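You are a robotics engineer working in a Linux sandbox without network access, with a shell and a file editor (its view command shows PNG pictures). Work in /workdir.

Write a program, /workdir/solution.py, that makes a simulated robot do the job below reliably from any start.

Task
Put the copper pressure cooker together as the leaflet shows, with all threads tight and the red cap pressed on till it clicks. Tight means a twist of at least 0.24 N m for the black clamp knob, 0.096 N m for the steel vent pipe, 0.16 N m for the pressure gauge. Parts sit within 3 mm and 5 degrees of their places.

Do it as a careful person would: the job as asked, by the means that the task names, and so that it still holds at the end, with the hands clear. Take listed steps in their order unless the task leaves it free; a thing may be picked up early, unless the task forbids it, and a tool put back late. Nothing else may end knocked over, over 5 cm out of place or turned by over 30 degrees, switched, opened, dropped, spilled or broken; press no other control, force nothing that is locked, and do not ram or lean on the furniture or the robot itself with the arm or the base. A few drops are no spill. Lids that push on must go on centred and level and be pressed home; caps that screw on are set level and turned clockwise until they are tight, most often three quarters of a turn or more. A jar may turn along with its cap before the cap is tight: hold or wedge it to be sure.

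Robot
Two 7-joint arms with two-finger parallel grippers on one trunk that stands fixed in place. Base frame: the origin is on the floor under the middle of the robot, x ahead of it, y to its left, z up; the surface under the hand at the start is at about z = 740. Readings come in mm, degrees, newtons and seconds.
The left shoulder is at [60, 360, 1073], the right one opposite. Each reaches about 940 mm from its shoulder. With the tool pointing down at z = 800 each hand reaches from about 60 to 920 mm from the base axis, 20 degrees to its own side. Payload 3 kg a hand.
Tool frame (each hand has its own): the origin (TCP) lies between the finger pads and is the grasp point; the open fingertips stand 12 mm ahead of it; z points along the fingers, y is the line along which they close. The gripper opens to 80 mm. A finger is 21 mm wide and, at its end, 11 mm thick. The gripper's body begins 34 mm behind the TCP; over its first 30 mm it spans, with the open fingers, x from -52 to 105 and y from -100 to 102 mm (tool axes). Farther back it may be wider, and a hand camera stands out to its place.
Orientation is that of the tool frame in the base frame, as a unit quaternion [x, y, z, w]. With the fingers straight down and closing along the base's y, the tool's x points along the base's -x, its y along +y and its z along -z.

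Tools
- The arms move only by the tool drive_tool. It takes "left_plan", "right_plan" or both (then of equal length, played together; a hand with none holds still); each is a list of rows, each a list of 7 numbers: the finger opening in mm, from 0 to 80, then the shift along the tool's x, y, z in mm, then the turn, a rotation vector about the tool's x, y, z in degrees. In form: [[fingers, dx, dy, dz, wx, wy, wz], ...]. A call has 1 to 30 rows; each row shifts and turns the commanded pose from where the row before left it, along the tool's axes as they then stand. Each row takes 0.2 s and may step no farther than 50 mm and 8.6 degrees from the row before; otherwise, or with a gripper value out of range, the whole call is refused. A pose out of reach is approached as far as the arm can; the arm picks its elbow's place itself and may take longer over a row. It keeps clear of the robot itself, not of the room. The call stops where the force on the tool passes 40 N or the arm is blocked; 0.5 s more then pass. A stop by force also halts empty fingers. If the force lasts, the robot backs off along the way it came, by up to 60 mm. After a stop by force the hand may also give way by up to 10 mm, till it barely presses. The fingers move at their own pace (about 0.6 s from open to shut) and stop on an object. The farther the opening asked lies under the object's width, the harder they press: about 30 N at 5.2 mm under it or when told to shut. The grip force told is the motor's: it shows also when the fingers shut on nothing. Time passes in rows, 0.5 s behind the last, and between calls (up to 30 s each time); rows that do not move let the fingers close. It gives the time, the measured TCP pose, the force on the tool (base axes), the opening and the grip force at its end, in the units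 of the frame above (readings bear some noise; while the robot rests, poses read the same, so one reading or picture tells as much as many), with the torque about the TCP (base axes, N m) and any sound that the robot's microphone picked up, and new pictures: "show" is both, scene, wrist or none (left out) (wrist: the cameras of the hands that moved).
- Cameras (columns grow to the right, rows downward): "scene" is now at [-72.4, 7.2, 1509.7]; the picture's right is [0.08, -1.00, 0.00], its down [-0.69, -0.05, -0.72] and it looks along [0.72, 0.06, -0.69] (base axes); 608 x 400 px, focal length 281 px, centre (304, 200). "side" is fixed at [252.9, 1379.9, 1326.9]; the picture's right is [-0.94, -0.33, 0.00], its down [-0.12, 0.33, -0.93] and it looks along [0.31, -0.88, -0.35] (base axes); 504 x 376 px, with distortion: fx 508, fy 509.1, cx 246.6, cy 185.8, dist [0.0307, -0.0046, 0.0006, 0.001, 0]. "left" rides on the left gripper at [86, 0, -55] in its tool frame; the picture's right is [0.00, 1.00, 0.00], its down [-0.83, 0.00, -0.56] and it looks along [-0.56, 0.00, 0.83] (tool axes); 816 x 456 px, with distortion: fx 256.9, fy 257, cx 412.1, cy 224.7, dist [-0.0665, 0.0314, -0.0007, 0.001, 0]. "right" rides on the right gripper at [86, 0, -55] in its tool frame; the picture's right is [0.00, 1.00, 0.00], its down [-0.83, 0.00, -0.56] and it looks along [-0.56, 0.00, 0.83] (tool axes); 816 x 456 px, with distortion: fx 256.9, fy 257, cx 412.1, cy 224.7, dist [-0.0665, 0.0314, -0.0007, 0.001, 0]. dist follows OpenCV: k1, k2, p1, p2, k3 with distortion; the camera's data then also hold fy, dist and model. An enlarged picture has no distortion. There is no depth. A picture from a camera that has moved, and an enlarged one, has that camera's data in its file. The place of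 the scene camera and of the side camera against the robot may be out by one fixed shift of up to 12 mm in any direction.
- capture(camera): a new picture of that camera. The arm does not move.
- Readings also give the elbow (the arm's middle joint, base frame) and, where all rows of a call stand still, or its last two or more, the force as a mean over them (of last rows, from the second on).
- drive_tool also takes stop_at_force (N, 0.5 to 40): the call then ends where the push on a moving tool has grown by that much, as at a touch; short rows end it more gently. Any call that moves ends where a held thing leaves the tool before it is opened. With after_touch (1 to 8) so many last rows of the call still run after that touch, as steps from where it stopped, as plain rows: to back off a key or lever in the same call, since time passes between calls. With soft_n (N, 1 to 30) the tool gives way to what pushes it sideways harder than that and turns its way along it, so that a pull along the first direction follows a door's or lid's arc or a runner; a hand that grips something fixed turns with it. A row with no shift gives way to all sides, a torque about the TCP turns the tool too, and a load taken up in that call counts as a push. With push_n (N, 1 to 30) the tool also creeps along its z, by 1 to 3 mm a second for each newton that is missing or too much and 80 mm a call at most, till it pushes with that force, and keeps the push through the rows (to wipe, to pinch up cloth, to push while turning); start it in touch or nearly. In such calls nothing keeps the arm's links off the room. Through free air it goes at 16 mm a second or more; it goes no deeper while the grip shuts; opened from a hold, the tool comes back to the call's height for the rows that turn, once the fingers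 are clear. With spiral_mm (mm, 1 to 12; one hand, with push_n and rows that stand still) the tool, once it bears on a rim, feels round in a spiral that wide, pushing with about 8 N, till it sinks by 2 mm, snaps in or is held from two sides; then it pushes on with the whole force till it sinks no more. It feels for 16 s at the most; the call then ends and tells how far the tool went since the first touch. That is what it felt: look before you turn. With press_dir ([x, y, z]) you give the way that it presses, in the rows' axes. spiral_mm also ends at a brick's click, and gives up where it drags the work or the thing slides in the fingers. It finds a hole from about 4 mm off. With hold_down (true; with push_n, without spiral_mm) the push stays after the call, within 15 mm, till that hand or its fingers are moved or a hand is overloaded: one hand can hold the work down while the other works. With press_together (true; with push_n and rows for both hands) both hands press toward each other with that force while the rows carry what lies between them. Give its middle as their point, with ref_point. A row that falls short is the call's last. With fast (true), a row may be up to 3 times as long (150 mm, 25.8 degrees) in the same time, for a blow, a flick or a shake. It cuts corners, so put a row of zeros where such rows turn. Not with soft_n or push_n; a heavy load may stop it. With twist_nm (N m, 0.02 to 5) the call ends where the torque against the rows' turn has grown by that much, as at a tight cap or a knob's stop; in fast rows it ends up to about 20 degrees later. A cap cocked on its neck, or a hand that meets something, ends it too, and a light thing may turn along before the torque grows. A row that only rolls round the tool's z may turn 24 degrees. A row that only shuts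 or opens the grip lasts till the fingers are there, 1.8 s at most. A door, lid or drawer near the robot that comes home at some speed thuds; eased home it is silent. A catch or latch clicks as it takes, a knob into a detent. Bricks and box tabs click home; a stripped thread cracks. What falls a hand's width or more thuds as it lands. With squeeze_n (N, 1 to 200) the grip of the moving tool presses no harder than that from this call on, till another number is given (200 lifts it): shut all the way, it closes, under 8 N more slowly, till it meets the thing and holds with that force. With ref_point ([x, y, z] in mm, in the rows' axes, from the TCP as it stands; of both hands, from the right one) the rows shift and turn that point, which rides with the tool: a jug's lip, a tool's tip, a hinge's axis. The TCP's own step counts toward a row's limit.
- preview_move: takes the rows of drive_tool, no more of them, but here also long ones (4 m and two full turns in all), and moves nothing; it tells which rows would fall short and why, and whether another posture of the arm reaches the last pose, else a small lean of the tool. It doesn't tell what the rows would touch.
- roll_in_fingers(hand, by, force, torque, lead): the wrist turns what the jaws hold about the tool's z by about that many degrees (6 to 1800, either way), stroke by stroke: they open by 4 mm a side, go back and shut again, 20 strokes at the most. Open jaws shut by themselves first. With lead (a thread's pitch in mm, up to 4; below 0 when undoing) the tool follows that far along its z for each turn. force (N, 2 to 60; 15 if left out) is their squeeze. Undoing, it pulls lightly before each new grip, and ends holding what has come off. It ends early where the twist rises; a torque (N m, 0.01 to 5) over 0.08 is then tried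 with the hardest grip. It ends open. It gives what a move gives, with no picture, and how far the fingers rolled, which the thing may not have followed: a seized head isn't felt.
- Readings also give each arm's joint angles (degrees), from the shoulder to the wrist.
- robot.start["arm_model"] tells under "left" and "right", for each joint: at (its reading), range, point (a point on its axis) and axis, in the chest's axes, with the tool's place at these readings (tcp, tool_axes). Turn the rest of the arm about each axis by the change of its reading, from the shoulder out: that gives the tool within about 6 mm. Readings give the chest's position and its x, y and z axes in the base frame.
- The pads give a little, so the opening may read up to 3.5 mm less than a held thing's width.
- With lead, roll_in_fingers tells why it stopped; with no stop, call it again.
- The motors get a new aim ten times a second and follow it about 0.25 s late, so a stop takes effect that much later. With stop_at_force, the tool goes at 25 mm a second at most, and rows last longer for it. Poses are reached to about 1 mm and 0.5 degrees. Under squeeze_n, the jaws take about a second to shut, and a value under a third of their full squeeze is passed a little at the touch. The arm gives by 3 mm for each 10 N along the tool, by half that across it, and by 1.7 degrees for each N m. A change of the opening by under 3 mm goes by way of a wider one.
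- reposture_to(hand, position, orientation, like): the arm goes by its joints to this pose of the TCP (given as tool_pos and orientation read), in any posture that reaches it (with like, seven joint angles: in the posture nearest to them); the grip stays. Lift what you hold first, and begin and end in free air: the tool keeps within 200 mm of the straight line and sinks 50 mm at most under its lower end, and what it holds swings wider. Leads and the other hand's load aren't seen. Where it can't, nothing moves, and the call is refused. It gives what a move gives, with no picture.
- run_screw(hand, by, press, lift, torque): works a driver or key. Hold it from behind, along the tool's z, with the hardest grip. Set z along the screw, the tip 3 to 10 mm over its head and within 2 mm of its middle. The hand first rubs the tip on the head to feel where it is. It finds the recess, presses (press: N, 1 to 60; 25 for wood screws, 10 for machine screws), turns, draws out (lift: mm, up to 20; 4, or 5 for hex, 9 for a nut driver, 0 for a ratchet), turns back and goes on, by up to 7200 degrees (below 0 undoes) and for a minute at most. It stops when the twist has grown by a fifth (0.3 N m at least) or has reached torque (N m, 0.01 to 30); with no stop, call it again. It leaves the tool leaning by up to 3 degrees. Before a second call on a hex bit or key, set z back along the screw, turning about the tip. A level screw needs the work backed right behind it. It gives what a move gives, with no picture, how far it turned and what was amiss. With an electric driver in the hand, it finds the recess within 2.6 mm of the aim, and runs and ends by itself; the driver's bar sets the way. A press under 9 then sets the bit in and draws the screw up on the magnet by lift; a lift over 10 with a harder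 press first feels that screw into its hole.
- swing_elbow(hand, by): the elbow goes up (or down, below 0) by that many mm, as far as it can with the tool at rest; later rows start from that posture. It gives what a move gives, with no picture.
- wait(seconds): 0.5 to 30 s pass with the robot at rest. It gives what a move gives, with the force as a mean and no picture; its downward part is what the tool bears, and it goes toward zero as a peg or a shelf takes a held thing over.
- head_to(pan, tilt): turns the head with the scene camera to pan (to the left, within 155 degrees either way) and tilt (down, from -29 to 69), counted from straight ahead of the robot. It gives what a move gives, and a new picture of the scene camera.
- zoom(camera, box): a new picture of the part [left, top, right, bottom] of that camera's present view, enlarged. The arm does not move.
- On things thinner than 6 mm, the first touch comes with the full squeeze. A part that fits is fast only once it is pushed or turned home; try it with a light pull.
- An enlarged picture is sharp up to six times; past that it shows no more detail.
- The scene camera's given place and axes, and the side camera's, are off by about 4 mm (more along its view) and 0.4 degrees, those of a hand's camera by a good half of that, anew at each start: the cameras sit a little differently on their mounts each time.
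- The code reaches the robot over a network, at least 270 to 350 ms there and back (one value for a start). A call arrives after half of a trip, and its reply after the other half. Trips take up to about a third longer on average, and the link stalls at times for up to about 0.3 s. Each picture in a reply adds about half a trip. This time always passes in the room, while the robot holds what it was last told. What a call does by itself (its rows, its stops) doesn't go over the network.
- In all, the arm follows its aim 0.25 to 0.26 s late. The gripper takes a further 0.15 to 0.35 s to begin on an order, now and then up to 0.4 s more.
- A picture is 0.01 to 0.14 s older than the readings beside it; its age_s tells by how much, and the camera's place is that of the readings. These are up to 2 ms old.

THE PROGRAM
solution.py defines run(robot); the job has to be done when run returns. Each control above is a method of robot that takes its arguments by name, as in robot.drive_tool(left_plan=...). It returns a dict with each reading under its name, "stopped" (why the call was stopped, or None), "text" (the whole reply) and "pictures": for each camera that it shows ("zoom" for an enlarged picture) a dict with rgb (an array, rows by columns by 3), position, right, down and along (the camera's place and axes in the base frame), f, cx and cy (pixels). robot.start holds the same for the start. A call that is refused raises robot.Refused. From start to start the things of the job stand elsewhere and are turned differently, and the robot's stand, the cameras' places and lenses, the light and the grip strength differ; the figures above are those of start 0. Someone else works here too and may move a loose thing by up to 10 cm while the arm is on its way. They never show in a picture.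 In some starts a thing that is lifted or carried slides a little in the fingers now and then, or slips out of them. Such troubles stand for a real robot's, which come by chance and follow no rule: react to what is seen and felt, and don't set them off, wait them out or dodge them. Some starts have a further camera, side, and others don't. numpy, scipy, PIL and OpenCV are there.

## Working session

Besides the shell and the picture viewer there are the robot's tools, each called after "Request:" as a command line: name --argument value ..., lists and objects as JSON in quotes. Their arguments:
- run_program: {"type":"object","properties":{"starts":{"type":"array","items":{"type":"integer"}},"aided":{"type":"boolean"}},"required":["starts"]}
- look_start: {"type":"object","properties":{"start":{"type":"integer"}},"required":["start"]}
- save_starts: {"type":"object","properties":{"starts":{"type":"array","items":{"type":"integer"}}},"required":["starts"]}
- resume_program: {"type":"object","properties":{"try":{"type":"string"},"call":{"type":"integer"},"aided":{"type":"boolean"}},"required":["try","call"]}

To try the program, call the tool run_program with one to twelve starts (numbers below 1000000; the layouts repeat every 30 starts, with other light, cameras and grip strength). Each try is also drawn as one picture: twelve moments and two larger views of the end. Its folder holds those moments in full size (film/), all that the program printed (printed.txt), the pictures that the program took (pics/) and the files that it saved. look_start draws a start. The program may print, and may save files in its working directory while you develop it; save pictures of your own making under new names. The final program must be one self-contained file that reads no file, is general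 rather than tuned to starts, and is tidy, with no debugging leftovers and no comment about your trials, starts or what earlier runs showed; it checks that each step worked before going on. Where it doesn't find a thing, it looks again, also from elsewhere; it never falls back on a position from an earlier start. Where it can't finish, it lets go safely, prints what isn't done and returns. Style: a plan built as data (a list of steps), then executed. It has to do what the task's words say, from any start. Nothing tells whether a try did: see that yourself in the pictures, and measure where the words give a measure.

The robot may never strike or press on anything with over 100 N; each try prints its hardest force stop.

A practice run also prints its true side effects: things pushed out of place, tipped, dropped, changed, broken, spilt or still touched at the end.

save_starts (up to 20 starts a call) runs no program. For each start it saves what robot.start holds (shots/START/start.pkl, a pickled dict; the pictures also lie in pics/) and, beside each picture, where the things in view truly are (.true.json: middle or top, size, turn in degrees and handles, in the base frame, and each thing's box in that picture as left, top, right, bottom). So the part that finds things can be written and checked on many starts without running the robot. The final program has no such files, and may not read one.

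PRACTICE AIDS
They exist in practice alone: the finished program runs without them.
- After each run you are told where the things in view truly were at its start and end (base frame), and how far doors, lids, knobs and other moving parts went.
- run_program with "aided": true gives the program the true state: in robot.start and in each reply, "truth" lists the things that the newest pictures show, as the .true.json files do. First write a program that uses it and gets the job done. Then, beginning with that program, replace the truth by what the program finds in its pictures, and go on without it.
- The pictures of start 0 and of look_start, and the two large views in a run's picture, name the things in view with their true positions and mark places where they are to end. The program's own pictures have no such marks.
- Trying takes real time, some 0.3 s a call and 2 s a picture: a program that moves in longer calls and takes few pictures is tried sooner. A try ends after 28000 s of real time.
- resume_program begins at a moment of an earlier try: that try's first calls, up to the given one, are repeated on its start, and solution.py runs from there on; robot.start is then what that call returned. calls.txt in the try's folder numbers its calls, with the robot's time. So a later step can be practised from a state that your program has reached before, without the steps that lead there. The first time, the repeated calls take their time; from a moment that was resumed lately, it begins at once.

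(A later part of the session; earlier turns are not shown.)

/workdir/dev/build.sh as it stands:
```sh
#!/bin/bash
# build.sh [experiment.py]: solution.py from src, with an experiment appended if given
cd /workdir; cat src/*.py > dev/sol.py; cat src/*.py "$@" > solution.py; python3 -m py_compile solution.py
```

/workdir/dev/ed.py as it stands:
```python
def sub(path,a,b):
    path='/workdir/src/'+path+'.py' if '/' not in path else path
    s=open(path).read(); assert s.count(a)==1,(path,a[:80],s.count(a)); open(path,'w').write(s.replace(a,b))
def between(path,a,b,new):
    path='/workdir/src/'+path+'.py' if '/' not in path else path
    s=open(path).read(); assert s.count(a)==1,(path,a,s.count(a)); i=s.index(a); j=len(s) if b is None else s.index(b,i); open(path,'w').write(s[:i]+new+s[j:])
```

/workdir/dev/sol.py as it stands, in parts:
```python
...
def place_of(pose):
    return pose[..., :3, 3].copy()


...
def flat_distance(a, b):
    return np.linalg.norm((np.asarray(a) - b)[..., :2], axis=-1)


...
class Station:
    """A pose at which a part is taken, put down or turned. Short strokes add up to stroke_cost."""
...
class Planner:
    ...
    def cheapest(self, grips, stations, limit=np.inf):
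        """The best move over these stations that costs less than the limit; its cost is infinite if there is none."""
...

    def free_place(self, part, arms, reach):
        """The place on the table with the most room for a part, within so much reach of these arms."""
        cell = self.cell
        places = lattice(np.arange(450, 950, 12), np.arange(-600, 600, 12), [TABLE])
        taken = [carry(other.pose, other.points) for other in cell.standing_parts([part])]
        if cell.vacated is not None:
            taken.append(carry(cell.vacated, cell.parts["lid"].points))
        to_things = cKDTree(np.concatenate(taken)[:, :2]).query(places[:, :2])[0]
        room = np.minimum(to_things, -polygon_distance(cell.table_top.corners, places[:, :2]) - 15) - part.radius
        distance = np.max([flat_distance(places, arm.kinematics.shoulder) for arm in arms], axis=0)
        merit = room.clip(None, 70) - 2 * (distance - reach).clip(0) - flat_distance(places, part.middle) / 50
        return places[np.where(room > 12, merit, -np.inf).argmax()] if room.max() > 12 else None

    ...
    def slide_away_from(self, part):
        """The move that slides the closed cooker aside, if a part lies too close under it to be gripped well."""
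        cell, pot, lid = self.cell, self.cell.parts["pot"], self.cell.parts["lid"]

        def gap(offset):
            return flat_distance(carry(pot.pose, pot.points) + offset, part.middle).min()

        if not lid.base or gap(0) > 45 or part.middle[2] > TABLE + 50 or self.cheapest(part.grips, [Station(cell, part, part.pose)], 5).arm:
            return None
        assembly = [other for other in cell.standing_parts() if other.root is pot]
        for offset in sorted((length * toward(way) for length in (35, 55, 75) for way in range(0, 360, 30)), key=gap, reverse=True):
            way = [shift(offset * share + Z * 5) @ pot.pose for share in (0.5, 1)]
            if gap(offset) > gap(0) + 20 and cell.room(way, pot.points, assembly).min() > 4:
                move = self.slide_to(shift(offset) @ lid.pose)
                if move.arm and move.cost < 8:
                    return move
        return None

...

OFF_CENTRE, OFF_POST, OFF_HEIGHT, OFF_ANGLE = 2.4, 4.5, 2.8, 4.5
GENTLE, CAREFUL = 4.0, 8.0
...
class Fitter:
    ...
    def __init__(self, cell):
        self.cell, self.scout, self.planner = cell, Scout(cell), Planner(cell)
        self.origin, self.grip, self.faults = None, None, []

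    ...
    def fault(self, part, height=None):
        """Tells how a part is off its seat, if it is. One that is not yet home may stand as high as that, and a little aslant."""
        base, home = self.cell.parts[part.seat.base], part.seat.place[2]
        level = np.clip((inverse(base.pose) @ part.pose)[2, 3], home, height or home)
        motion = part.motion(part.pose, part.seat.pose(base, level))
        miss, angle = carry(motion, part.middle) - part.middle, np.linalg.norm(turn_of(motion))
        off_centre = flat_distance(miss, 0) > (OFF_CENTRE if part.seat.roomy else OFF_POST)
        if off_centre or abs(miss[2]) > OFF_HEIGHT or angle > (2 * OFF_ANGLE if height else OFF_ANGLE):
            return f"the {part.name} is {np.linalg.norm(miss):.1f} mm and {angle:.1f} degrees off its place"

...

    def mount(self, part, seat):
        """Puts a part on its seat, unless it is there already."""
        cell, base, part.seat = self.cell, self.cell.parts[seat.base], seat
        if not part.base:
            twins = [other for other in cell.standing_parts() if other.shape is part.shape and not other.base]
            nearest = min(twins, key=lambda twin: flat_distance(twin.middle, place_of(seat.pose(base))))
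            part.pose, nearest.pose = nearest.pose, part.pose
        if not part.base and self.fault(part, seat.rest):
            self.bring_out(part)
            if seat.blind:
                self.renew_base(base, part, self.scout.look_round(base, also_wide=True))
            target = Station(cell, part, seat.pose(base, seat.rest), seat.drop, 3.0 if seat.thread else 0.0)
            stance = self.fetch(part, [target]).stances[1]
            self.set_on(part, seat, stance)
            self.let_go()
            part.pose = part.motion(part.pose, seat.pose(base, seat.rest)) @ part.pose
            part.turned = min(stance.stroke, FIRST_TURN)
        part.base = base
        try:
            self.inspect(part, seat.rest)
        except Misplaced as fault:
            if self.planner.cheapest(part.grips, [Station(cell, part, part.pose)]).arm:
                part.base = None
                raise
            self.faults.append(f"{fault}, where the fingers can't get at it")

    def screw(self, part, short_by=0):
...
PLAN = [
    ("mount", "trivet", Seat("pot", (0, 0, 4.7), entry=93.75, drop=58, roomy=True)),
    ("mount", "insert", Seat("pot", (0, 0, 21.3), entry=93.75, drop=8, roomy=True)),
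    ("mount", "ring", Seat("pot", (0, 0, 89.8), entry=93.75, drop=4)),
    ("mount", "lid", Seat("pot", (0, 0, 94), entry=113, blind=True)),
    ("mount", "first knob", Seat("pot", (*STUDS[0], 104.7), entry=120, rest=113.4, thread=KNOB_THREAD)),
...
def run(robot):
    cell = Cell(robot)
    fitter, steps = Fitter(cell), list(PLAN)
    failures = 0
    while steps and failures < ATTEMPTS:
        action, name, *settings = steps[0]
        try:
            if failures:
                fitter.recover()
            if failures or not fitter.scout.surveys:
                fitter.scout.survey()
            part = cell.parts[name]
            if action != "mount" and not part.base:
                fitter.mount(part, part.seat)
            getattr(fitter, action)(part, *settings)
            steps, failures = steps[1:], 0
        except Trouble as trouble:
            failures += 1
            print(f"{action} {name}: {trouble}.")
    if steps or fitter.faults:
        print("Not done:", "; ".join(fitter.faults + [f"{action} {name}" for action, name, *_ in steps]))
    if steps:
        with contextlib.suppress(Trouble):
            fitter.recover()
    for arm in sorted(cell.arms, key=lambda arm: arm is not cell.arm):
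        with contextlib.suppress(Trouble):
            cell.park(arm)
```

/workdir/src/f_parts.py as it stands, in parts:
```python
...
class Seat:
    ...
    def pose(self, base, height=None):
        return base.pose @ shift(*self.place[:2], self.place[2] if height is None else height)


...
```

```bash
cd /workdir/dev; cat > /tmp/e.py <<'EOF'
from ed import *
sub('k_fitter','OFF_CENTRE, OFF_POST, OFF_HEIGHT, OFF_ANGLE = 2.4, 4.5, 2.8, 4.5','OFF_CENTRE, OFF_SEAT, OFF_HEIGHT, OFF_ANGLE = 2.6, 4.5, 2.8, 4.5')
sub('k_fitter','self.origin, self.grip, self.faults = None, None, []','self.origin, self.grip, self.faults = None, None, {}')
sub('k_fitter','''        off_centre = flat_distance(miss, 0) > (OFF_CENTRE if part.seat.roomy else OFF_POST)
        if off_centre or abs(miss[2])''','''        if flat_distance(miss, 0) > OFF_SEAT or abs(miss[2])''')
sub('k_fitter','''    def mount(self, part, seat):
        """Puts a part on its seat, unless it is there already."""''','''    def mount(self, part, seat, anew=False):
        """Puts a part on its seat, unless it is there already and is not to be set anew."""''')
sub('k_fitter','''        if not part.base and self.fault(part, seat.rest):
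''','''        if anew or not part.base and self.fault(part, seat.rest):
            part.base = None
''')
sub('k_fitter','''            if self.planner.cheapest(part.grips, [Station(cell, part, part.pose)]).arm:
                part.base = None
                raise
            self.faults.append(f"{fault}, where the fingers can't get at it")
''','''            if self.planner.can_take(part):
                part.base = None
                raise
            self.faults[part] = f"{fault}, where the fingers can't get at it"

    def centre(self, part, limits=()):
        """Checks that a part lies in the middle of a roomy seat. It is set anew for each of the limits that it is off by."""

        def offset():
            return flat_distance(part.middle, place_of(part.seat.pose(part.base)))

        for limit in limits:
            if offset() > limit and self.planner.can_take(part):
                self.mount(part, part.seat, anew=True)
        if offset() > OFF_CENTRE:
            self.faults[part] = f"the {part.name} lies {offset():.1f} mm off the middle"
''')
sub('j_planner','''    def free_place(self''','''    def can_take(self, part, limit=np.inf):
        """Whether a hand can grip a part where it is, at a cost under the limit."""
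        return self.cheapest(part.grips, [Station(self.cell, part, part.pose)], limit).arm is not None

    def free_place(self''')
sub('j_planner','self.cheapest(part.grips, [Station(cell, part, part.pose)], 5).arm:','self.can_take(part, 5):')
sub('l_plan','''drop=58, roomy=True)),
''','''drop=58, roomy=True)),
    ("centre", "trivet"),
''')
sub('l_plan','''drop=8, roomy=True)),
''','''drop=8, roomy=True)),
    ("centre", "insert", (1.5, 1.8, 2.1, 2.4)),
''')
sub('l_plan','"; ".join(fitter.faults + [f"{action} {name}" for action, name, *_ in steps]))','"; ".join([*fitter.faults.values(), *(f"{action} {name}" for action, name, *_ in steps)]))')
sub('l_plan','except Trouble as trouble:','except (Trouble, ValueError) as trouble:')
EOF
python /tmp/e.py 2>&1 || PYTHONPATH=. python /tmp/e.py
cat > centre.py <<'EOF'

# ---- dev: the insert is set anew twice; only the first steps
PLAN[3]=("centre","insert",(0,0))
del PLAN[5:]
EOF
grep -n "PLAN\[" *.py | head; cd ..; dev/build.sh dev/spy.py dev/centre.py; grep -n "def _insp\|announce(n)" dev/spy.py
```

```text
Traceback (most recent call last):
  File "/tmp/e.py", line 1, in <module>
    from ed import *
ModuleNotFoundError: No module named 'ed'
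askew.py:13:del PLAN[2:]
centre.py:3:PLAN[3]=("centre","insert",(0,0))
centre.py:4:del PLAN[5:]
t2.py:5:    for action,name,*s in PLAN[:4]:
t3.py:6:    if name=='insert': c.parts['trivet'].pose=PLAN[0][2].pose(c.parts['pot'])
t4.py:3:    c=setup(n); pl=Planner(c); p=c.parts['trivet']; seat=PLAN[0][2]; t=time.process_time(); out=[]; s0=place_of(p.pose)[:2]
x_rim.py:2:PLAN[:] = PLAN[1:2]
x_rim.py:10:PLAN[0][2].drop=30
87:for n in ('mount','screw','press','recover'): announce(n)
104:def _insp(self,r,part,height=None):
```

Request:
run_program --starts '[12,23,2,7,5,14,16,21]' --aided true

```text
start 12: the program ran to its end; ended at 596 s after 257 calls; force stops 0; side effects: none; picture: runs/037_start12/film.png
truly, at the start (base frame, mm): copper cooker pot middle [740.0, 146.0, 800.0], turned -90.0 degrees; cross trivet middle [837.0, 393.0, 748.0], turned -64.0 degrees; steel steamer insert middle [885.0, -24.0, 771.0], turned -90.0 degrees; blue sealing ring middle [696.0, 421.0, 745.0], turned -78.0 degrees; steel cooker lid middle [706.0, -168.0, 764.0], turned -36.0 degrees; brass valve weight middle [593.0, 121.0, 761.0], turned -90.0 degrees; black clamp knob middle [592.0, 478.0, 749.0], turned 20.0 degrees; black clamp knob middle [575.0, 389.0, 749.0], turned -108.0 degrees; steel vent pipe middle [673.0, 403.0, 756.0], turned 166.0 degrees; red safety cap middle [545.0, 67.0, 748.0], turned -132.0 degrees; pressure gauge middle [593.0, 21.0, 771.0], turned -90.0 degrees
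truly, at the end (base frame, mm): copper cooker pot middle [740.0, 146.0, 800.0], turned -90.0 degrees; cross trivet middle [740.0, 146.0, 753.0], turned -90.0 degrees; steel steamer insert middle [741.0, 145.0, 792.0], turned -60.0 degrees; blue sealing ring middle [740.0, 146.0, 835.0], turned -94.0 degrees; steel cooker lid middle [706.0, -168.0, 764.0], turned -36.0 degrees; brass valve weight middle [593.0, 121.0, 761.0], turned -90.0 degrees; black clamp knob middle [592.0, 478.0, 749.0], turned 20.0 degrees; black clamp knob middle [575.0, 389.0, 749.0], turned -108.0 degrees; steel vent pipe middle [673.0, 403.0, 756.0], turned 166.0 degrees; red safety cap middle [545.0, 67.0, 748.0], turned -132.0 degrees; pressure gauge middle [593.0, 21.0, 771.0], turned -90.0 degrees

start 23: the program ran to its end; ended at 594 s after 262 calls; force stops 0; side effects: none; picture: runs/037_start23/film.png
truly, at the start (base frame, mm): copper cooker pot middle [740.0, 146.0, 800.0], turned -90.0 degrees; cross trivet middle [849.0, 354.0, 748.0], turned -47.0 degrees; steel steamer insert middle [880.0, -62.0, 771.0], turned -103.0 degrees; blue sealing ring middle [685.0, 436.0, 745.0], turned -61.0 degrees; steel cooker lid middle [693.0, -250.0, 764.0], turned -80.0 degrees; brass valve weight middle [593.0, 121.0, 761.0], turned -90.0 degrees; black clamp knob middle [677.0, 419.0, 749.0], turned -143.0 degrees; black clamp knob middle [539.0, 377.0, 749.0], turned -48.0 degrees; steel vent pipe middle [601.0, 181.0, 764.0], turned -95.0 degrees; red safety cap middle [584.0, 343.0, 748.0], turned 168.0 degrees; pressure gauge middle [548.0, 4.0, 763.0], turned 90.0 degrees
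truly, at the end (base frame, mm): copper cooker pot middle [740.0, 146.0, 800.0], turned -90.0 degrees; cross trivet middle [740.0, 145.0, 753.0], turned -90.0 degrees; steel steamer insert middle [740.0, 145.0, 792.0], turned -57.0 degrees; blue sealing ring middle [740.0, 146.0, 835.0], turned -77.0 degrees; steel cooker lid middle [693.0, -250.0, 764.0], turned -80.0 degrees; brass valve weight middle [593.0, 121.0, 761.0], turned -90.0 degrees; black clamp knob middle [677.0, 419.0, 749.0], turned -143.0 degrees; black clamp knob middle [539.0, 377.0, 749.0], turned -48.0 degrees; steel vent pipe middle [601.0, 181.0, 764.0], turned -95.0 degrees; red safety cap middle [584.0, 343.0, 748.0], turned 168.0 degrees; pressure gauge middle [548.0, 4.0, 763.0], turned 90.0 degrees

start 2: the program ran to its end; ended at 706 s after 315 calls; force stops 0; side effects: none; picture: runs/037_start2/film.png
truly, at the start (base frame, mm): copper cooker pot middle [776.0, -31.0, 800.0], turned -90.0 degrees; cross trivet middle [895.0, 178.0, 748.0], turned -53.0 degrees; steel steamer insert middle [921.0, -201.0, 771.0], turned -90.0 degrees; blue sealing ring middle [741.0, 298.0, 745.0], turned -105.0 degrees; steel cooker lid middle [728.0, -317.0, 764.0], turned -23.0 degrees; brass valve weight middle [649.0, 134.0, 757.0], turned -86.0 degrees; black clamp knob middle [650.0, 245.0, 749.0], turned -89.0 degrees; black clamp knob middle [735.0, 320.0, 749.0], turned 154.0 degrees; steel vent pipe middle [683.0, 164.0, 756.0], turned -81.0 degrees; red safety cap middle [626.0, -104.0, 756.0], turned -91.0 degrees; pressure gauge middle [629.0, -156.0, 771.0], turned -90.0 degrees
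truly, at the end (base frame, mm): copper cooker pot middle [776.0, -31.0, 800.0], turned -90.0 degrees; cross trivet middle [776.0, -32.0, 753.0], turned -90.0 degrees; steel steamer insert middle [776.0, -31.0, 792.0], turned -60.0 degrees; blue sealing ring middle [775.0, -31.0, 835.0], turned -150.0 degrees; steel cooker lid middle [728.0, -317.0, 764.0], turned -23.0 degrees; brass valve weight middle [649.0, 134.0, 757.0], turned -86.0 degrees; black clamp knob middle [650.0, 245.0, 749.0], turned -89.0 degrees; black clamp knob middle [735.0, 320.0, 749.0], turned 154.0 degrees; steel vent pipe middle [683.0, 164.0, 756.0], turned -81.0 degrees; red safety cap middle [626.0, -104.0, 756.0], turned -91.0 degrees; pressure gauge middle [629.0, -156.0, 771.0], turned -90.0 degrees
mount insert: the right hand was stopped on its way.

start 7: the program ran to its end; ended at 584 s after 259 calls; force stops 0; side effects: none; picture: runs/037_start7/film.png
truly, at the start (base frame, mm): copper cooker pot middle [776.0, -31.0, 800.0], turned -90.0 degrees; cross trivet middle [912.0, 189.0, 748.0], turned -45.0 degrees; steel steamer insert middle [920.0, -229.0, 771.0], turned -84.0 degrees; blue sealing ring middle [725.0, 262.0, 745.0], turned -94.0 degrees; steel cooker lid middle [734.0, -355.0, 764.0], turned -38.0 degrees; brass valve weight middle [681.0, 244.0, 753.0], turned -141.0 degrees; black clamp knob middle [629.0, 94.0, 757.0], turned -90.0 degrees; black clamp knob middle [744.0, 274.0, 749.0], turned -171.0 degrees; steel vent pipe middle [584.0, 150.0, 756.0], turned -122.0 degrees; red safety cap middle [629.0, -106.0, 756.0], turned -90.0 degrees; pressure gauge middle [607.0, -159.0, 771.0], turned -137.0 degrees
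truly, at the end (base frame, mm): copper cooker pot middle [776.0, -31.0, 800.0], turned -90.0 degrees; cross trivet middle [775.0, -30.0, 753.0], turned -90.0 degrees; steel steamer insert middle [775.0, -30.0, 792.0], turned -55.0 degrees; blue sealing ring middle [775.0, -30.0, 835.0], turned -139.0 degrees; steel cooker lid middle [734.0, -355.0, 764.0], turned -38.0 degrees; brass valve weight middle [681.0, 244.0, 753.0], turned -141.0 degrees; black clamp knob middle [629.0, 94.0, 757.0], turned -90.0 degrees; black clamp knob middle [744.0, 274.0, 749.0], turned -171.0 degrees; steel vent pipe middle [584.0, 150.0, 756.0], turned -122.0 degrees; red safety cap middle [629.0, -106.0, 756.0], turned -90.0 degrees; pressure gauge middle [607.0, -159.0, 771.0], turned -137.0 degrees

start 5: the program ran to its end; ended at 649 s after 280 calls; force stops 0; side effects: none; picture: runs/037_start5/film.png
truly, at the start (base frame, mm): copper cooker pot middle [740.0, -66.0, 800.0], turned -90.0 degrees; cross trivet middle [881.0, 154.0, 748.0], turned 145.0 degrees; steel steamer insert middle [885.0, -237.0, 771.0], turned -90.0 degrees; blue sealing ring middle [683.0, 262.0, 745.0], turned -118.0 degrees; steel cooker lid middle [695.0, -354.0, 764.0], turned -19.0 degrees; brass valve weight middle [595.0, -73.0, 761.0], turned -89.0 degrees; black clamp knob middle [656.0, 122.0, 749.0], turned 17.0 degrees; black clamp knob middle [703.0, 237.0, 749.0], turned 43.0 degrees; steel vent pipe middle [573.0, 131.0, 756.0], turned 0.0 degrees; red safety cap middle [545.0, -131.0, 748.0], turned -67.0 degrees; pressure gauge middle [593.0, -191.0, 771.0], turned -90.0 degrees
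truly, at the end (base frame, mm): copper cooker pot middle [740.0, -66.0, 800.0], turned -90.0 degrees; cross trivet middle [741.0, -67.0, 753.0], turned -180.0 degrees; steel steamer insert middle [740.0, -67.0, 792.0], turned -45.0 degrees; blue sealing ring middle [740.0, -66.0, 835.0], turned -134.0 degrees; steel cooker lid middle [695.0, -354.0, 764.0], turned -19.0 degrees; brass valve weight middle [595.0, -73.0, 761.0], turned -89.0 degrees; black clamp knob middle [656.0, 122.0, 749.0], turned 17.0 degrees; black clamp knob middle [703.0, 237.0, 749.0], turned 43.0 degrees; steel vent pipe middle [573.0, 131.0, 756.0], turned 0.0 degrees; red safety cap middle [545.0, -131.0, 748.0], turned -67.0 degrees; pressure gauge middle [593.0, -191.0, 771.0], turned -90.0 degrees

start 14: the program ran to its end; ended at 583 s after 261 calls; force stops 0; side effects: none; picture: runs/037_start14/film.png
truly, at the start (base frame, mm): copper cooker pot middle [776.0, 40.0, 800.0], turned -90.0 degrees; cross trivet middle [871.0, 245.0, 748.0], turned -45.0 degrees; steel steamer insert middle [940.0, -166.0, 771.0], turned -90.0 degrees; blue sealing ring middle [718.0, 354.0, 745.0], turned -101.0 degrees; steel cooker lid middle [726.0, -330.0, 764.0], turned 114.0 degrees; brass valve weight middle [629.0, 15.0, 761.0], turned -90.0 degrees; black clamp knob middle [733.0, 355.0, 749.0], turned 117.0 degrees; black clamp knob middle [614.0, 206.0, 749.0], turned 44.0 degrees; steel vent pipe middle [572.0, 115.0, 756.0], turned 30.0 degrees; red safety cap middle [629.0, -35.0, 756.0], turned -90.0 degrees; pressure gauge middle [629.0, -85.0, 771.0], turned -90.0 degrees
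truly, at the end (base frame, mm): copper cooker pot middle [776.0, 40.0, 800.0], turned -90.0 degrees; cross trivet middle [775.0, 39.0, 753.0], turned -90.0 degrees; steel steamer insert middle [776.0, 38.0, 792.0], turned -60.0 degrees; blue sealing ring middle [775.0, 40.0, 835.0], turned -131.0 degrees; steel cooker lid middle [726.0, -330.0, 764.0], turned 114.0 degrees; brass valve weight middle [629.0, 15.0, 761.0], turned -90.0 degrees; black clamp knob middle [733.0, 355.0, 749.0], turned 117.0 degrees; black clamp knob middle [614.0, 206.0, 749.0], turned 44.0 degrees; steel vent pipe middle [572.0, 115.0, 756.0], turned 30.0 degrees; red safety cap middle [629.0, -35.0, 756.0], turned -90.0 degrees; pressure gauge middle [629.0, -85.0, 771.0], turned -90.0 degrees

start 16: the program ran to its end; ended at 635 s after 278 calls; force stops 0; side effects: none; picture: runs/037_start16/film.png
truly, at the start (base frame, mm): copper cooker pot middle [776.0, -31.0, 800.0], turned -90.0 degrees; cross trivet middle [888.0, 183.0, 748.0], turned -47.0 degrees; steel steamer insert middle [921.0, -201.0, 771.0], turned -90.0 degrees; blue sealing ring middle [720.0, 280.0, 745.0], turned -80.0 degrees; steel cooker lid middle [725.0, -310.0, 764.0], turned -18.0 degrees; brass valve weight middle [702.0, 223.0, 753.0], turned 156.0 degrees; black clamp knob middle [648.0, 135.0, 749.0], turned -34.0 degrees; black clamp knob middle [623.0, 240.0, 749.0], turned -82.0 degrees; steel vent pipe middle [749.0, 283.0, 756.0], turned -85.0 degrees; red safety cap middle [629.0, -106.0, 756.0], turned -90.0 degrees; pressure gauge middle [629.0, -156.0, 771.0], turned -90.0 degrees
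truly, at the end (base frame, mm): copper cooker pot middle [776.0, -31.0, 800.0], turned -90.0 degrees; cross trivet middle [776.0, -31.0, 753.0], turned -90.0 degrees; steel steamer insert middle [776.0, -31.0, 792.0], turned -60.0 degrees; blue sealing ring middle [775.0, -31.0, 835.0], turned -65.0 degrees; steel cooker lid middle [725.0, -310.0, 764.0], turned -18.0 degrees; brass valve weight middle [702.0, 223.0, 753.0], turned 156.0 degrees; black clamp knob middle [648.0, 135.0, 749.0], turned -34.0 degrees; black clamp knob middle [623.0, 240.0, 749.0], turned -82.0 degrees; steel vent pipe middle [749.0, 283.0, 756.0], turned -85.0 degrees; red safety cap middle [629.0, -106.0, 756.0], turned -90.0 degrees; pressure gauge middle [629.0, -156.0, 771.0], turned -90.0 degrees

start 21: the program ran to its end; ended at 635 s after 303 calls; force stops 0; side effects: none; picture: runs/037_start21/film.png
truly, at the start (base frame, mm): copper cooker pot middle [740.0, -66.0, 800.0], turned -90.0 degrees; cross trivet middle [885.0, 149.0, 748.0], turned -40.0 degrees; steel steamer insert middle [884.0, -237.0, 771.0], turned -80.0 degrees; blue sealing ring middle [709.0, 259.0, 745.0], turned -118.0 degrees; steel cooker lid middle [695.0, -375.0, 764.0], turned -22.0 degrees; brass valve weight middle [592.0, -65.0, 761.0], turned -83.0 degrees; black clamp knob middle [720.0, 271.0, 749.0], turned -80.0 degrees; black clamp knob middle [629.0, 125.0, 749.0], turned 45.0 degrees; steel vent pipe middle [585.0, 158.0, 756.0], turned 52.0 degrees; red safety cap middle [544.0, -130.0, 748.0], turned -30.0 degrees; pressure gauge middle [593.0, -191.0, 771.0], turned -90.0 degrees
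truly, at the end (base frame, mm): copper cooker pot middle [740.0, -66.0, 800.0], turned -90.0 degrees; cross trivet middle [740.0, -65.0, 753.0], turned -91.0 degrees; steel steamer insert middle [740.0, -66.0, 792.0], turned -40.0 degrees; blue sealing ring middle [739.0, -66.0, 835.0], turned -134.0 degrees; steel cooker lid middle [695.0, -375.0, 764.0], turned -22.0 degrees; brass valve weight middle [592.0, -65.0, 761.0], turned -83.0 degrees; black clamp knob middle [720.0, 271.0, 749.0], turned -80.0 degrees; black clamp knob middle [629.0, 125.0, 749.0], turned 45.0 degrees; steel vent pipe middle [585.0, 158.0, 756.0], turned 52.0 degrees; red safety cap middle [544.0, -130.0, 748.0], turned -30.0 degrees; pressure gauge middle [593.0, -191.0, 771.0], turned -90.0 degrees
```

```bash
cd /workdir; for d in runs/037_*; do echo == $d; grep -E "move (insert|trivet)|set_on|INSPECTED|TROUBLE|!" $d/log.txt | cut -c1-250 | sed -e 's/ TRUE pot.*//' -e 's/^\[[^]]*\] *//' | grep -v "ring" | head -16; done
```

```text
== runs/037_start12
move trivet l0/0d36(26) w25 at [739.8 145.6 744.3]
set_on [-0.3 -0.1 41.1] T0.2 y90.2 F [1.4 0.2 0.4]  TRUE trivet [740.0, 146.0, 789.0] y-90.0 T0 err[ 0.1 -0.1 -0.3] 
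INSPECTED trivet [-0.3  0.1  1.3] [-0.1  0.2  0.1]  TRUE trivet [740.0, 146.0, 753.0] y-90.0 T0 err[-0.3 -0.2  0.5] 
move insert r35/35d8(18) w19.7 at [740.  145.6 761.1]
set_on [-0.1  0.2 29.3] T0.2 y119.6 F [ 0.5  0.2 -1.4]  TRUE insert [740.0, 146.0, 800.0] y-60.0 T0 err[ 0.3 -0.3  0. ] 
INSPECTED insert [0.3 1.9 0.2] [ 0.1  0.2 -0. ]  TRUE insert [741.0, 148.0, 792.0] y-60.0 T0 err[-0.6 -0.4  0.3] 
move insert l0/0(0) w19.7 at [740.1 145.6 761.5]
set_on [-0.   0.5 21.4] T0.2 y120.4 F [ 0.4  0.2 -0.5]  
INSPECTED insert [-0.4 -0.5  0.3] [ 0.1  0.4 -0. ]  TRUE insert [740.0, 145.0, 792.0] y-60.0 T0 err[-0.4  0.1  0.4] 
move insert l0/0(0) w19.7 at [739.9 145.6 761.5]
set_on [ 0.5  0.6 21.4] T0.2 y120.1 F [ 0.4  0.1 -0.1]  
INSPECTED insert [ 0.6 -0.7  0.4] [-0.1  0.4  0. ]  TRUE insert [741.0, 145.0, 792.0] y-60.0 T0 err[-0.2 -0.3  0.3] 
== runs/037_start14
move trivet l8/8d40(37) w25 at [775.5  39.  743.8]
set_on [-0.3 -0.5 44.5] T0.2 y90.2 F [-0.9 -0.3 -0.2]  TRUE trivet [775.0, 40.0, 792.0] y-90.0 T0 err[0.1 0.  0.1] 
INSPECTED trivet [-0.2 -0.4  1.2] [ 0.3  0.1 -0.3]  TRUE trivet [775.0, 40.0, 753.0] y-90.0 T0 err[ 0.3 -0.6  0.3] 
move insert r45/45(11) w19.7 at [ 822. -180.  740.]
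move insert r16/16(2) w19.7 at [775.5  39.8 761. ]
set_on [ 0.2  0.9 21.1] T0.2 y120.1 F [-0.6 -0.2  0.8]  
INSPECTED insert [ 0.7 -0.4  0.1] [0.4 0.2 0. ]  TRUE insert [776.0, 39.0, 792.0] y-60.0 T0 err[0.2 0.3 0.3] 
move insert l0/0(0) w19.7 at [775.4  39.8 761.5]
set_on [-0.2  1.  21.2] T0.1 y119.9 F [0.1 0.3 0. ]  
INSPECTED insert [ 0.2 -0.   0. ] [0.2 0.1 0. ]  TRUE insert [776.0, 39.0, 792.0] y-60.0 T0 err[-0.2  0.4  0. ] 
move insert l0/0(0) w19.7 at [775.6  39.5 761.4]
set_on [ 0.4  0.5 21.1] T0.3 y119.7 F [-0.2  0.3  1. ]  
INSPECTED insert [ 0.6 -1.   0.1] [ 0.4 -0.1 -0. ]  TRUE insert [776.0, 38.0, 792.0] y-60.0 T0 err[0.2 0.7 0.2] 
== runs/037_start16
move trivet l16/16d46(47) w25 at [774.8 -29.9 744.6]
set_on [-0.8 -0.7 50.3] T0.3 y89.8 F [ 0.5  0.  -0.6]  TRUE trivet [775.0, -31.0, 798.0] y-90.0 T0 err[-0.1  0.6 -0.1] 
INSPECTED trivet [0.6 1.  0.4] [-0.1 -0.   0.5]  TRUE trivet [776.0, -31.0, 753.0] y-91.0 T0 err[-0.1  0.4 -0.7] 
move insert r35/35(5) w19.7 at [ 798. -504.  740.]
move insert r0/0(0) w19.7 at [775.3 -31.5 760.7]
set_on [-0.2 -1.2 21.6] T0.3 y120.5 F [-0.6  0.4 -0.3]  
INSPECTED insert [-0.3  0.3  0.4] [0.6 0.3 0. ]  TRUE insert [775.0, -31.0, 792.0] y-60.0 T0 err[0.4 0.4 0.3] 
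move insert r0/0(0) w19.7 at [775.6 -30.7 761.2]
set_on [-1.8  0.  21.3] T0.3 y120.0 F [-0.1  0.4  0. ]  
INSPECTED insert [-0.5  0.9  0. ] [ 0.5 -0.1 -0. ]  TRUE insert [775.0, -30.0, 792.0] y-60.0 T0 err[0.  0.2 0.3] 
move insert r0/0(0) w19.7 at [775.6 -30.5 761.6]
set_on [-0.1 -0.4 21.4] T0.0 y120.3 F [-0.5 -0.7  0.9]  
INSPECTED insert [0.1 0.7 0. ] [ 0.5 -0.1  0. ]  TRUE insert [776.0, -31.0, 792.0] y-60.0 T0 err[-0.   0.9  0.2] 
== runs/037_start2
move trivet l16/16(8) w3.5 at [810. 468. 740.]
move trivet l9/8d40(34) w25 at [775.  -31.3 744.6]
set_on [ 0.2 -0.1 44.5] T0.3 y89.9 F [-0.6  0.3 -1.4]  TRUE trivet [775.0, -32.0, 792.0] y-90.0 T0 err[0.4 0.6 0.1] 
INSPECTED trivet [ 0.6 -0.1  0.3] [-0.2  0.3  0.4]  TRUE trivet [776.0, -32.0, 753.0] y-90.0 T0 err[-0.3  0.5 -0.7] 
move insert r35/35(5) w19.7 at [ 798. -516.  740.]
! drive_tool ['stopped in row 7 (right hand): the held thing left the tool; the commanded pose is now the measured one']
TROUBLE the right hand was stopped on its way
move insert r25/25(9) w19.7 at [775.3 -31.7 761.2]
set_on [-1.3  0.2 21. ] T0.1 y120.3 F [-0.3 -0.6  0. ]  
INSPECTED insert [-0.1  0.5  0. ] [-0.   0.1 -0. ]  TRUE insert [776.0, -31.0, 792.0] y-60.0 T0 err[-0.5  0.6 -0.1] 
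move insert r0/0(0) w19.7 at [775.6 -31.  761.2]
set_on [ 0.1  0.7 21.2] T0.2 y120.2 F [ 0.1 -1.  -0.5]  
INSPECTED insert [ 0.7 -0.  -0. ] [0.2 0.1 0. ]  TRUE insert [776.0, -31.0, 792.0] y-60.0 T0 err[ 0.1 -0.1  0.1] 
move insert r0/0(0) w19.7 at [775.5 -31.  761.5]
set_on [-0.4 -0.1 21. ] T0.4 y119.9 F [0.7 0.1 0.8]  
INSPECTED insert [0.1 0.4 0.1] [-0.   0.2 -0. ]  TRUE insert [776.0, -31.0, 792.0] y-60.0 T0 err[-0.6  0.2  0.2] 
== runs/037_start21
move trivet l8/8(7) w3.5 at [810. 432. 740.]
move trivet l8/8d40(33) w25 at [739.9 -67.  744. ]
set_on [-0.6 -0.1 44.9] T0.3 y0.2 F [ 0.7 -0.2 -0.2]  TRUE trivet [740.0, -65.0, 792.0] y-90.0 T1 err[ 0.  -0.5  0.5] 
INSPECTED trivet [0.5 0.9 0.5] [0.  0.2 0.4]  TRUE trivet [740.0, -65.0, 753.0] y-91.0 T0 err[ 0.1 -0.2 -0.5] 
move insert r16/16(2) w19.7 at [739.6 -66.1 760.9]
set_on [-0. -0. 21.] T0.1 y120.9 F [0.1 0.8 0.2]  
INSPECTED insert [0.1 0.  0.2] [-0.1 -0.2 -0. ]  TRUE insert [740.0, -66.0, 792.0] y-50.0 T0 err[ 0.6 -0.3  0.3] 
move insert r0/0(0) w19.7 at [740.6 -66.3 761.5]
set_on [ 0.6 -0.8 21.1] T0.1 y135.3 F [-0.7 -0.5  0.1]  
INSPECTED insert [-0.8 -0.5  0.1] [ 0.1 -0.  -0. ]  TRUE insert [739.0, -67.0, 792.0] y-36.0 T0 err[0.6 0.1 0.3] 
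move insert r0/0(0) w19.7 at [740.3 -66.4 761.5]
set_on [-0.5  0.1 20.8] T0.2 y135.2 F [ 0.5 -0.5  0.6]  
INSPECTED insert [-0.5  0.1  0.4] [ 0.2 -0.3  0. ]  TRUE insert [740.0, -66.0, 792.0] y-40.0 T0 err[-0.  -0.3  0.2] 
== runs/037_start23
move trivet l0/0d36(29) w25 at [739.5 146.2 744.7]
set_on [ 0.4 -0.  40.8] T0.2 y90.1 F [ 0.8 -0.5  0.4]  TRUE trivet [740.0, 145.0, 788.0] y-90.0 T0 err[0.2 0.4 0.7] 
INSPECTED trivet [ 0.1 -0.6  1.3] [ 0.2  0.1 -0.4]  TRUE trivet [740.0, 145.0, 753.0] y-90.0 T0 err[0.2 0.5 0.4] 
move insert r25/25(10) w19.7 at [740.2 146.  761. ]
set_on [-0.6 -0.1 20.9] T0.0 y135.2 F [-0.1 -0.5  0.4]  
INSPECTED insert [-1.   0.9  0.5] [-0.2  0.3 -0. ]  TRUE insert [739.0, 146.0, 792.0] y-57.0 T0 err[0.3 0.6 0.5] 
move insert l0/0(0) w19.7 at [740.2 145.7 761.4]
set_on [ 0.7  0.7 21. ] T0.1 y134.7 F [ 0.5  0.2 -0.2]  
INSPECTED insert [ 0.7 -0.9  0.3] [ 0.2  0.1 -0. ]  TRUE insert [741.0, 145.0, 792.0] y-57.0 T0 err[-0.1 -0.3  0.4] 
move insert l0/0(0) w19.7 at [740.2 145.6 761.5]
set_on [-0.1 -0.1 20.9] T0.1 y134.3 F [-0.4  0.7  0.1]  
INSPECTED insert [ 0.1 -0.2  0.4] [ 0.4  0.2 -0. ]  TRUE insert [740.0, 145.0, 792.0] y-57.0 T0 err[0.2 0.5 0.4] 
== runs/037_start5
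move trivet l8/8(6) w3.5 at [810. 420. 740.]
move trivet l8/8d40(33) w25 at [739.  -66.1 744.5]
set_on [ 0.2  0.4 44.6] T0.2 y90.2 F [-0.3 -1.2 -1. ]  TRUE trivet [741.0, -67.0, 792.0] y-180.0 T0 err[-0.2  0.2  0.2] 
INSPECTED trivet [ 0.9 -0.3  1. ] [-0.3 -0.  -0.3]  TRUE trivet [741.0, -67.0, 753.0] y-180.0 T0 err[-0.3 -0.4 -0. ] 
move insert r16/16(2) w19.7 at [739.9 -67.  760.9]
set_on [ 0.1  0.1 20.9] T0.1 y135.0 F [-0.5  0.9 -0.5]  
INSPECTED insert [-0.1  0.   0.2] [ 0.   0.5 -0. ]  TRUE insert [740.0, -66.0, 792.0] y-45.0 T0 err[-0.1 -0.6  0.1] 
move insert r0/0(0) w19.7 at [739.8 -66.6 761.2]
set_on [-0.2  0.4 20.7] T0.1 y134.7 F [-0.4  0.3  0. ]  
INSPECTED insert [0.1 0.2 0.3] [-0.   0.5 -0. ]  TRUE insert [740.0, -66.0, 792.0] y-45.0 T0 err[-0.1 -0.6  0.2] 
move insert r0/0(0) w19.7 at [739.6 -66.8 761.3]
set_on [ 0.   0.1 21. ] T0.3 y134.9 F [-0.6 -0.4  0.8]  
INSPECTED insert [ 0.1 -0.2  0.1] [ 0.2  0.6 -0. ]  TRUE insert [740.0, -67.0, 792.0] y-45.0 T0 err[-0.1  0.3 -0.1] 
== runs/037_start7
move trivet l16/16(8) w3.5 at [810. 456. 740.]
move trivet l8/8d40(34) w25 at [775.  -30.7 744.5]
set_on [-0.6 -0.1 44.9] T0.2 y89.9 F [ 0.6  0.1 -0.8]  TRUE trivet [775.0, -31.0, 793.0] y-90.0 T0 err[ 0.2  0.7 -0.4] 
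INSPECTED trivet [0.1 0.7 1. ] [-0.5 -0.3 -0.1]  TRUE trivet [775.0, -30.0, 753.0] y-90.0 T0 err[ 0.2 -0.4  0.4] 
move insert r25/25(9) w19.7 at [775.2 -31.1 761.3]
set_on [-0.4  0.6 21. ] T0.1 y120.4 F [-0.2 -0.4 -0.2]  
INSPECTED insert [0.4 0.6 0.2] [0.3 0.1 0. ]  TRUE insert [776.0, -30.0, 792.0] y-54.0 T0 err[ 0.1 -0.5  0.4] 
move insert r0/0(0) w19.7 at [775.6 -30.9 761.5]
set_on [-0.7  0.7 20.8] T0.2 y120.8 F [-0.1  0.3 -0.7]  
INSPECTED insert [0.5 0.8 0.3] [ 0.4  0.4 -0. ]  TRUE insert [776.0, -30.0, 792.0] y-54.0 T0 err[ 0.1 -0.   0.4] 
move insert r0/0(1) w19.7 at [775.4 -30.8 761.4]
set_on [-0.6  0.9 21.2] T0.1 y119.9 F [-0.8 -0.1  0.7]  
INSPECTED insert [-0.3  0.8  0.1] [0.1 0.1 0. ]  TRUE insert [775.0, -30.0, 792.0] y-55.0 T0 err[ 0.2 -0.3  0.2] 
```

```bash
cd /workdir; sed -i "s/for n in ('mount','screw','press','recover')/for n in ('mount','centre','screw','press','recover')/" dev/spy.py; dev/build.sh dev/spy.py; df -h /workdir | tail -1; du -sh runs
```

```text
/dev/vda        252G   10G   72G  13% /
8.5G	runs
```

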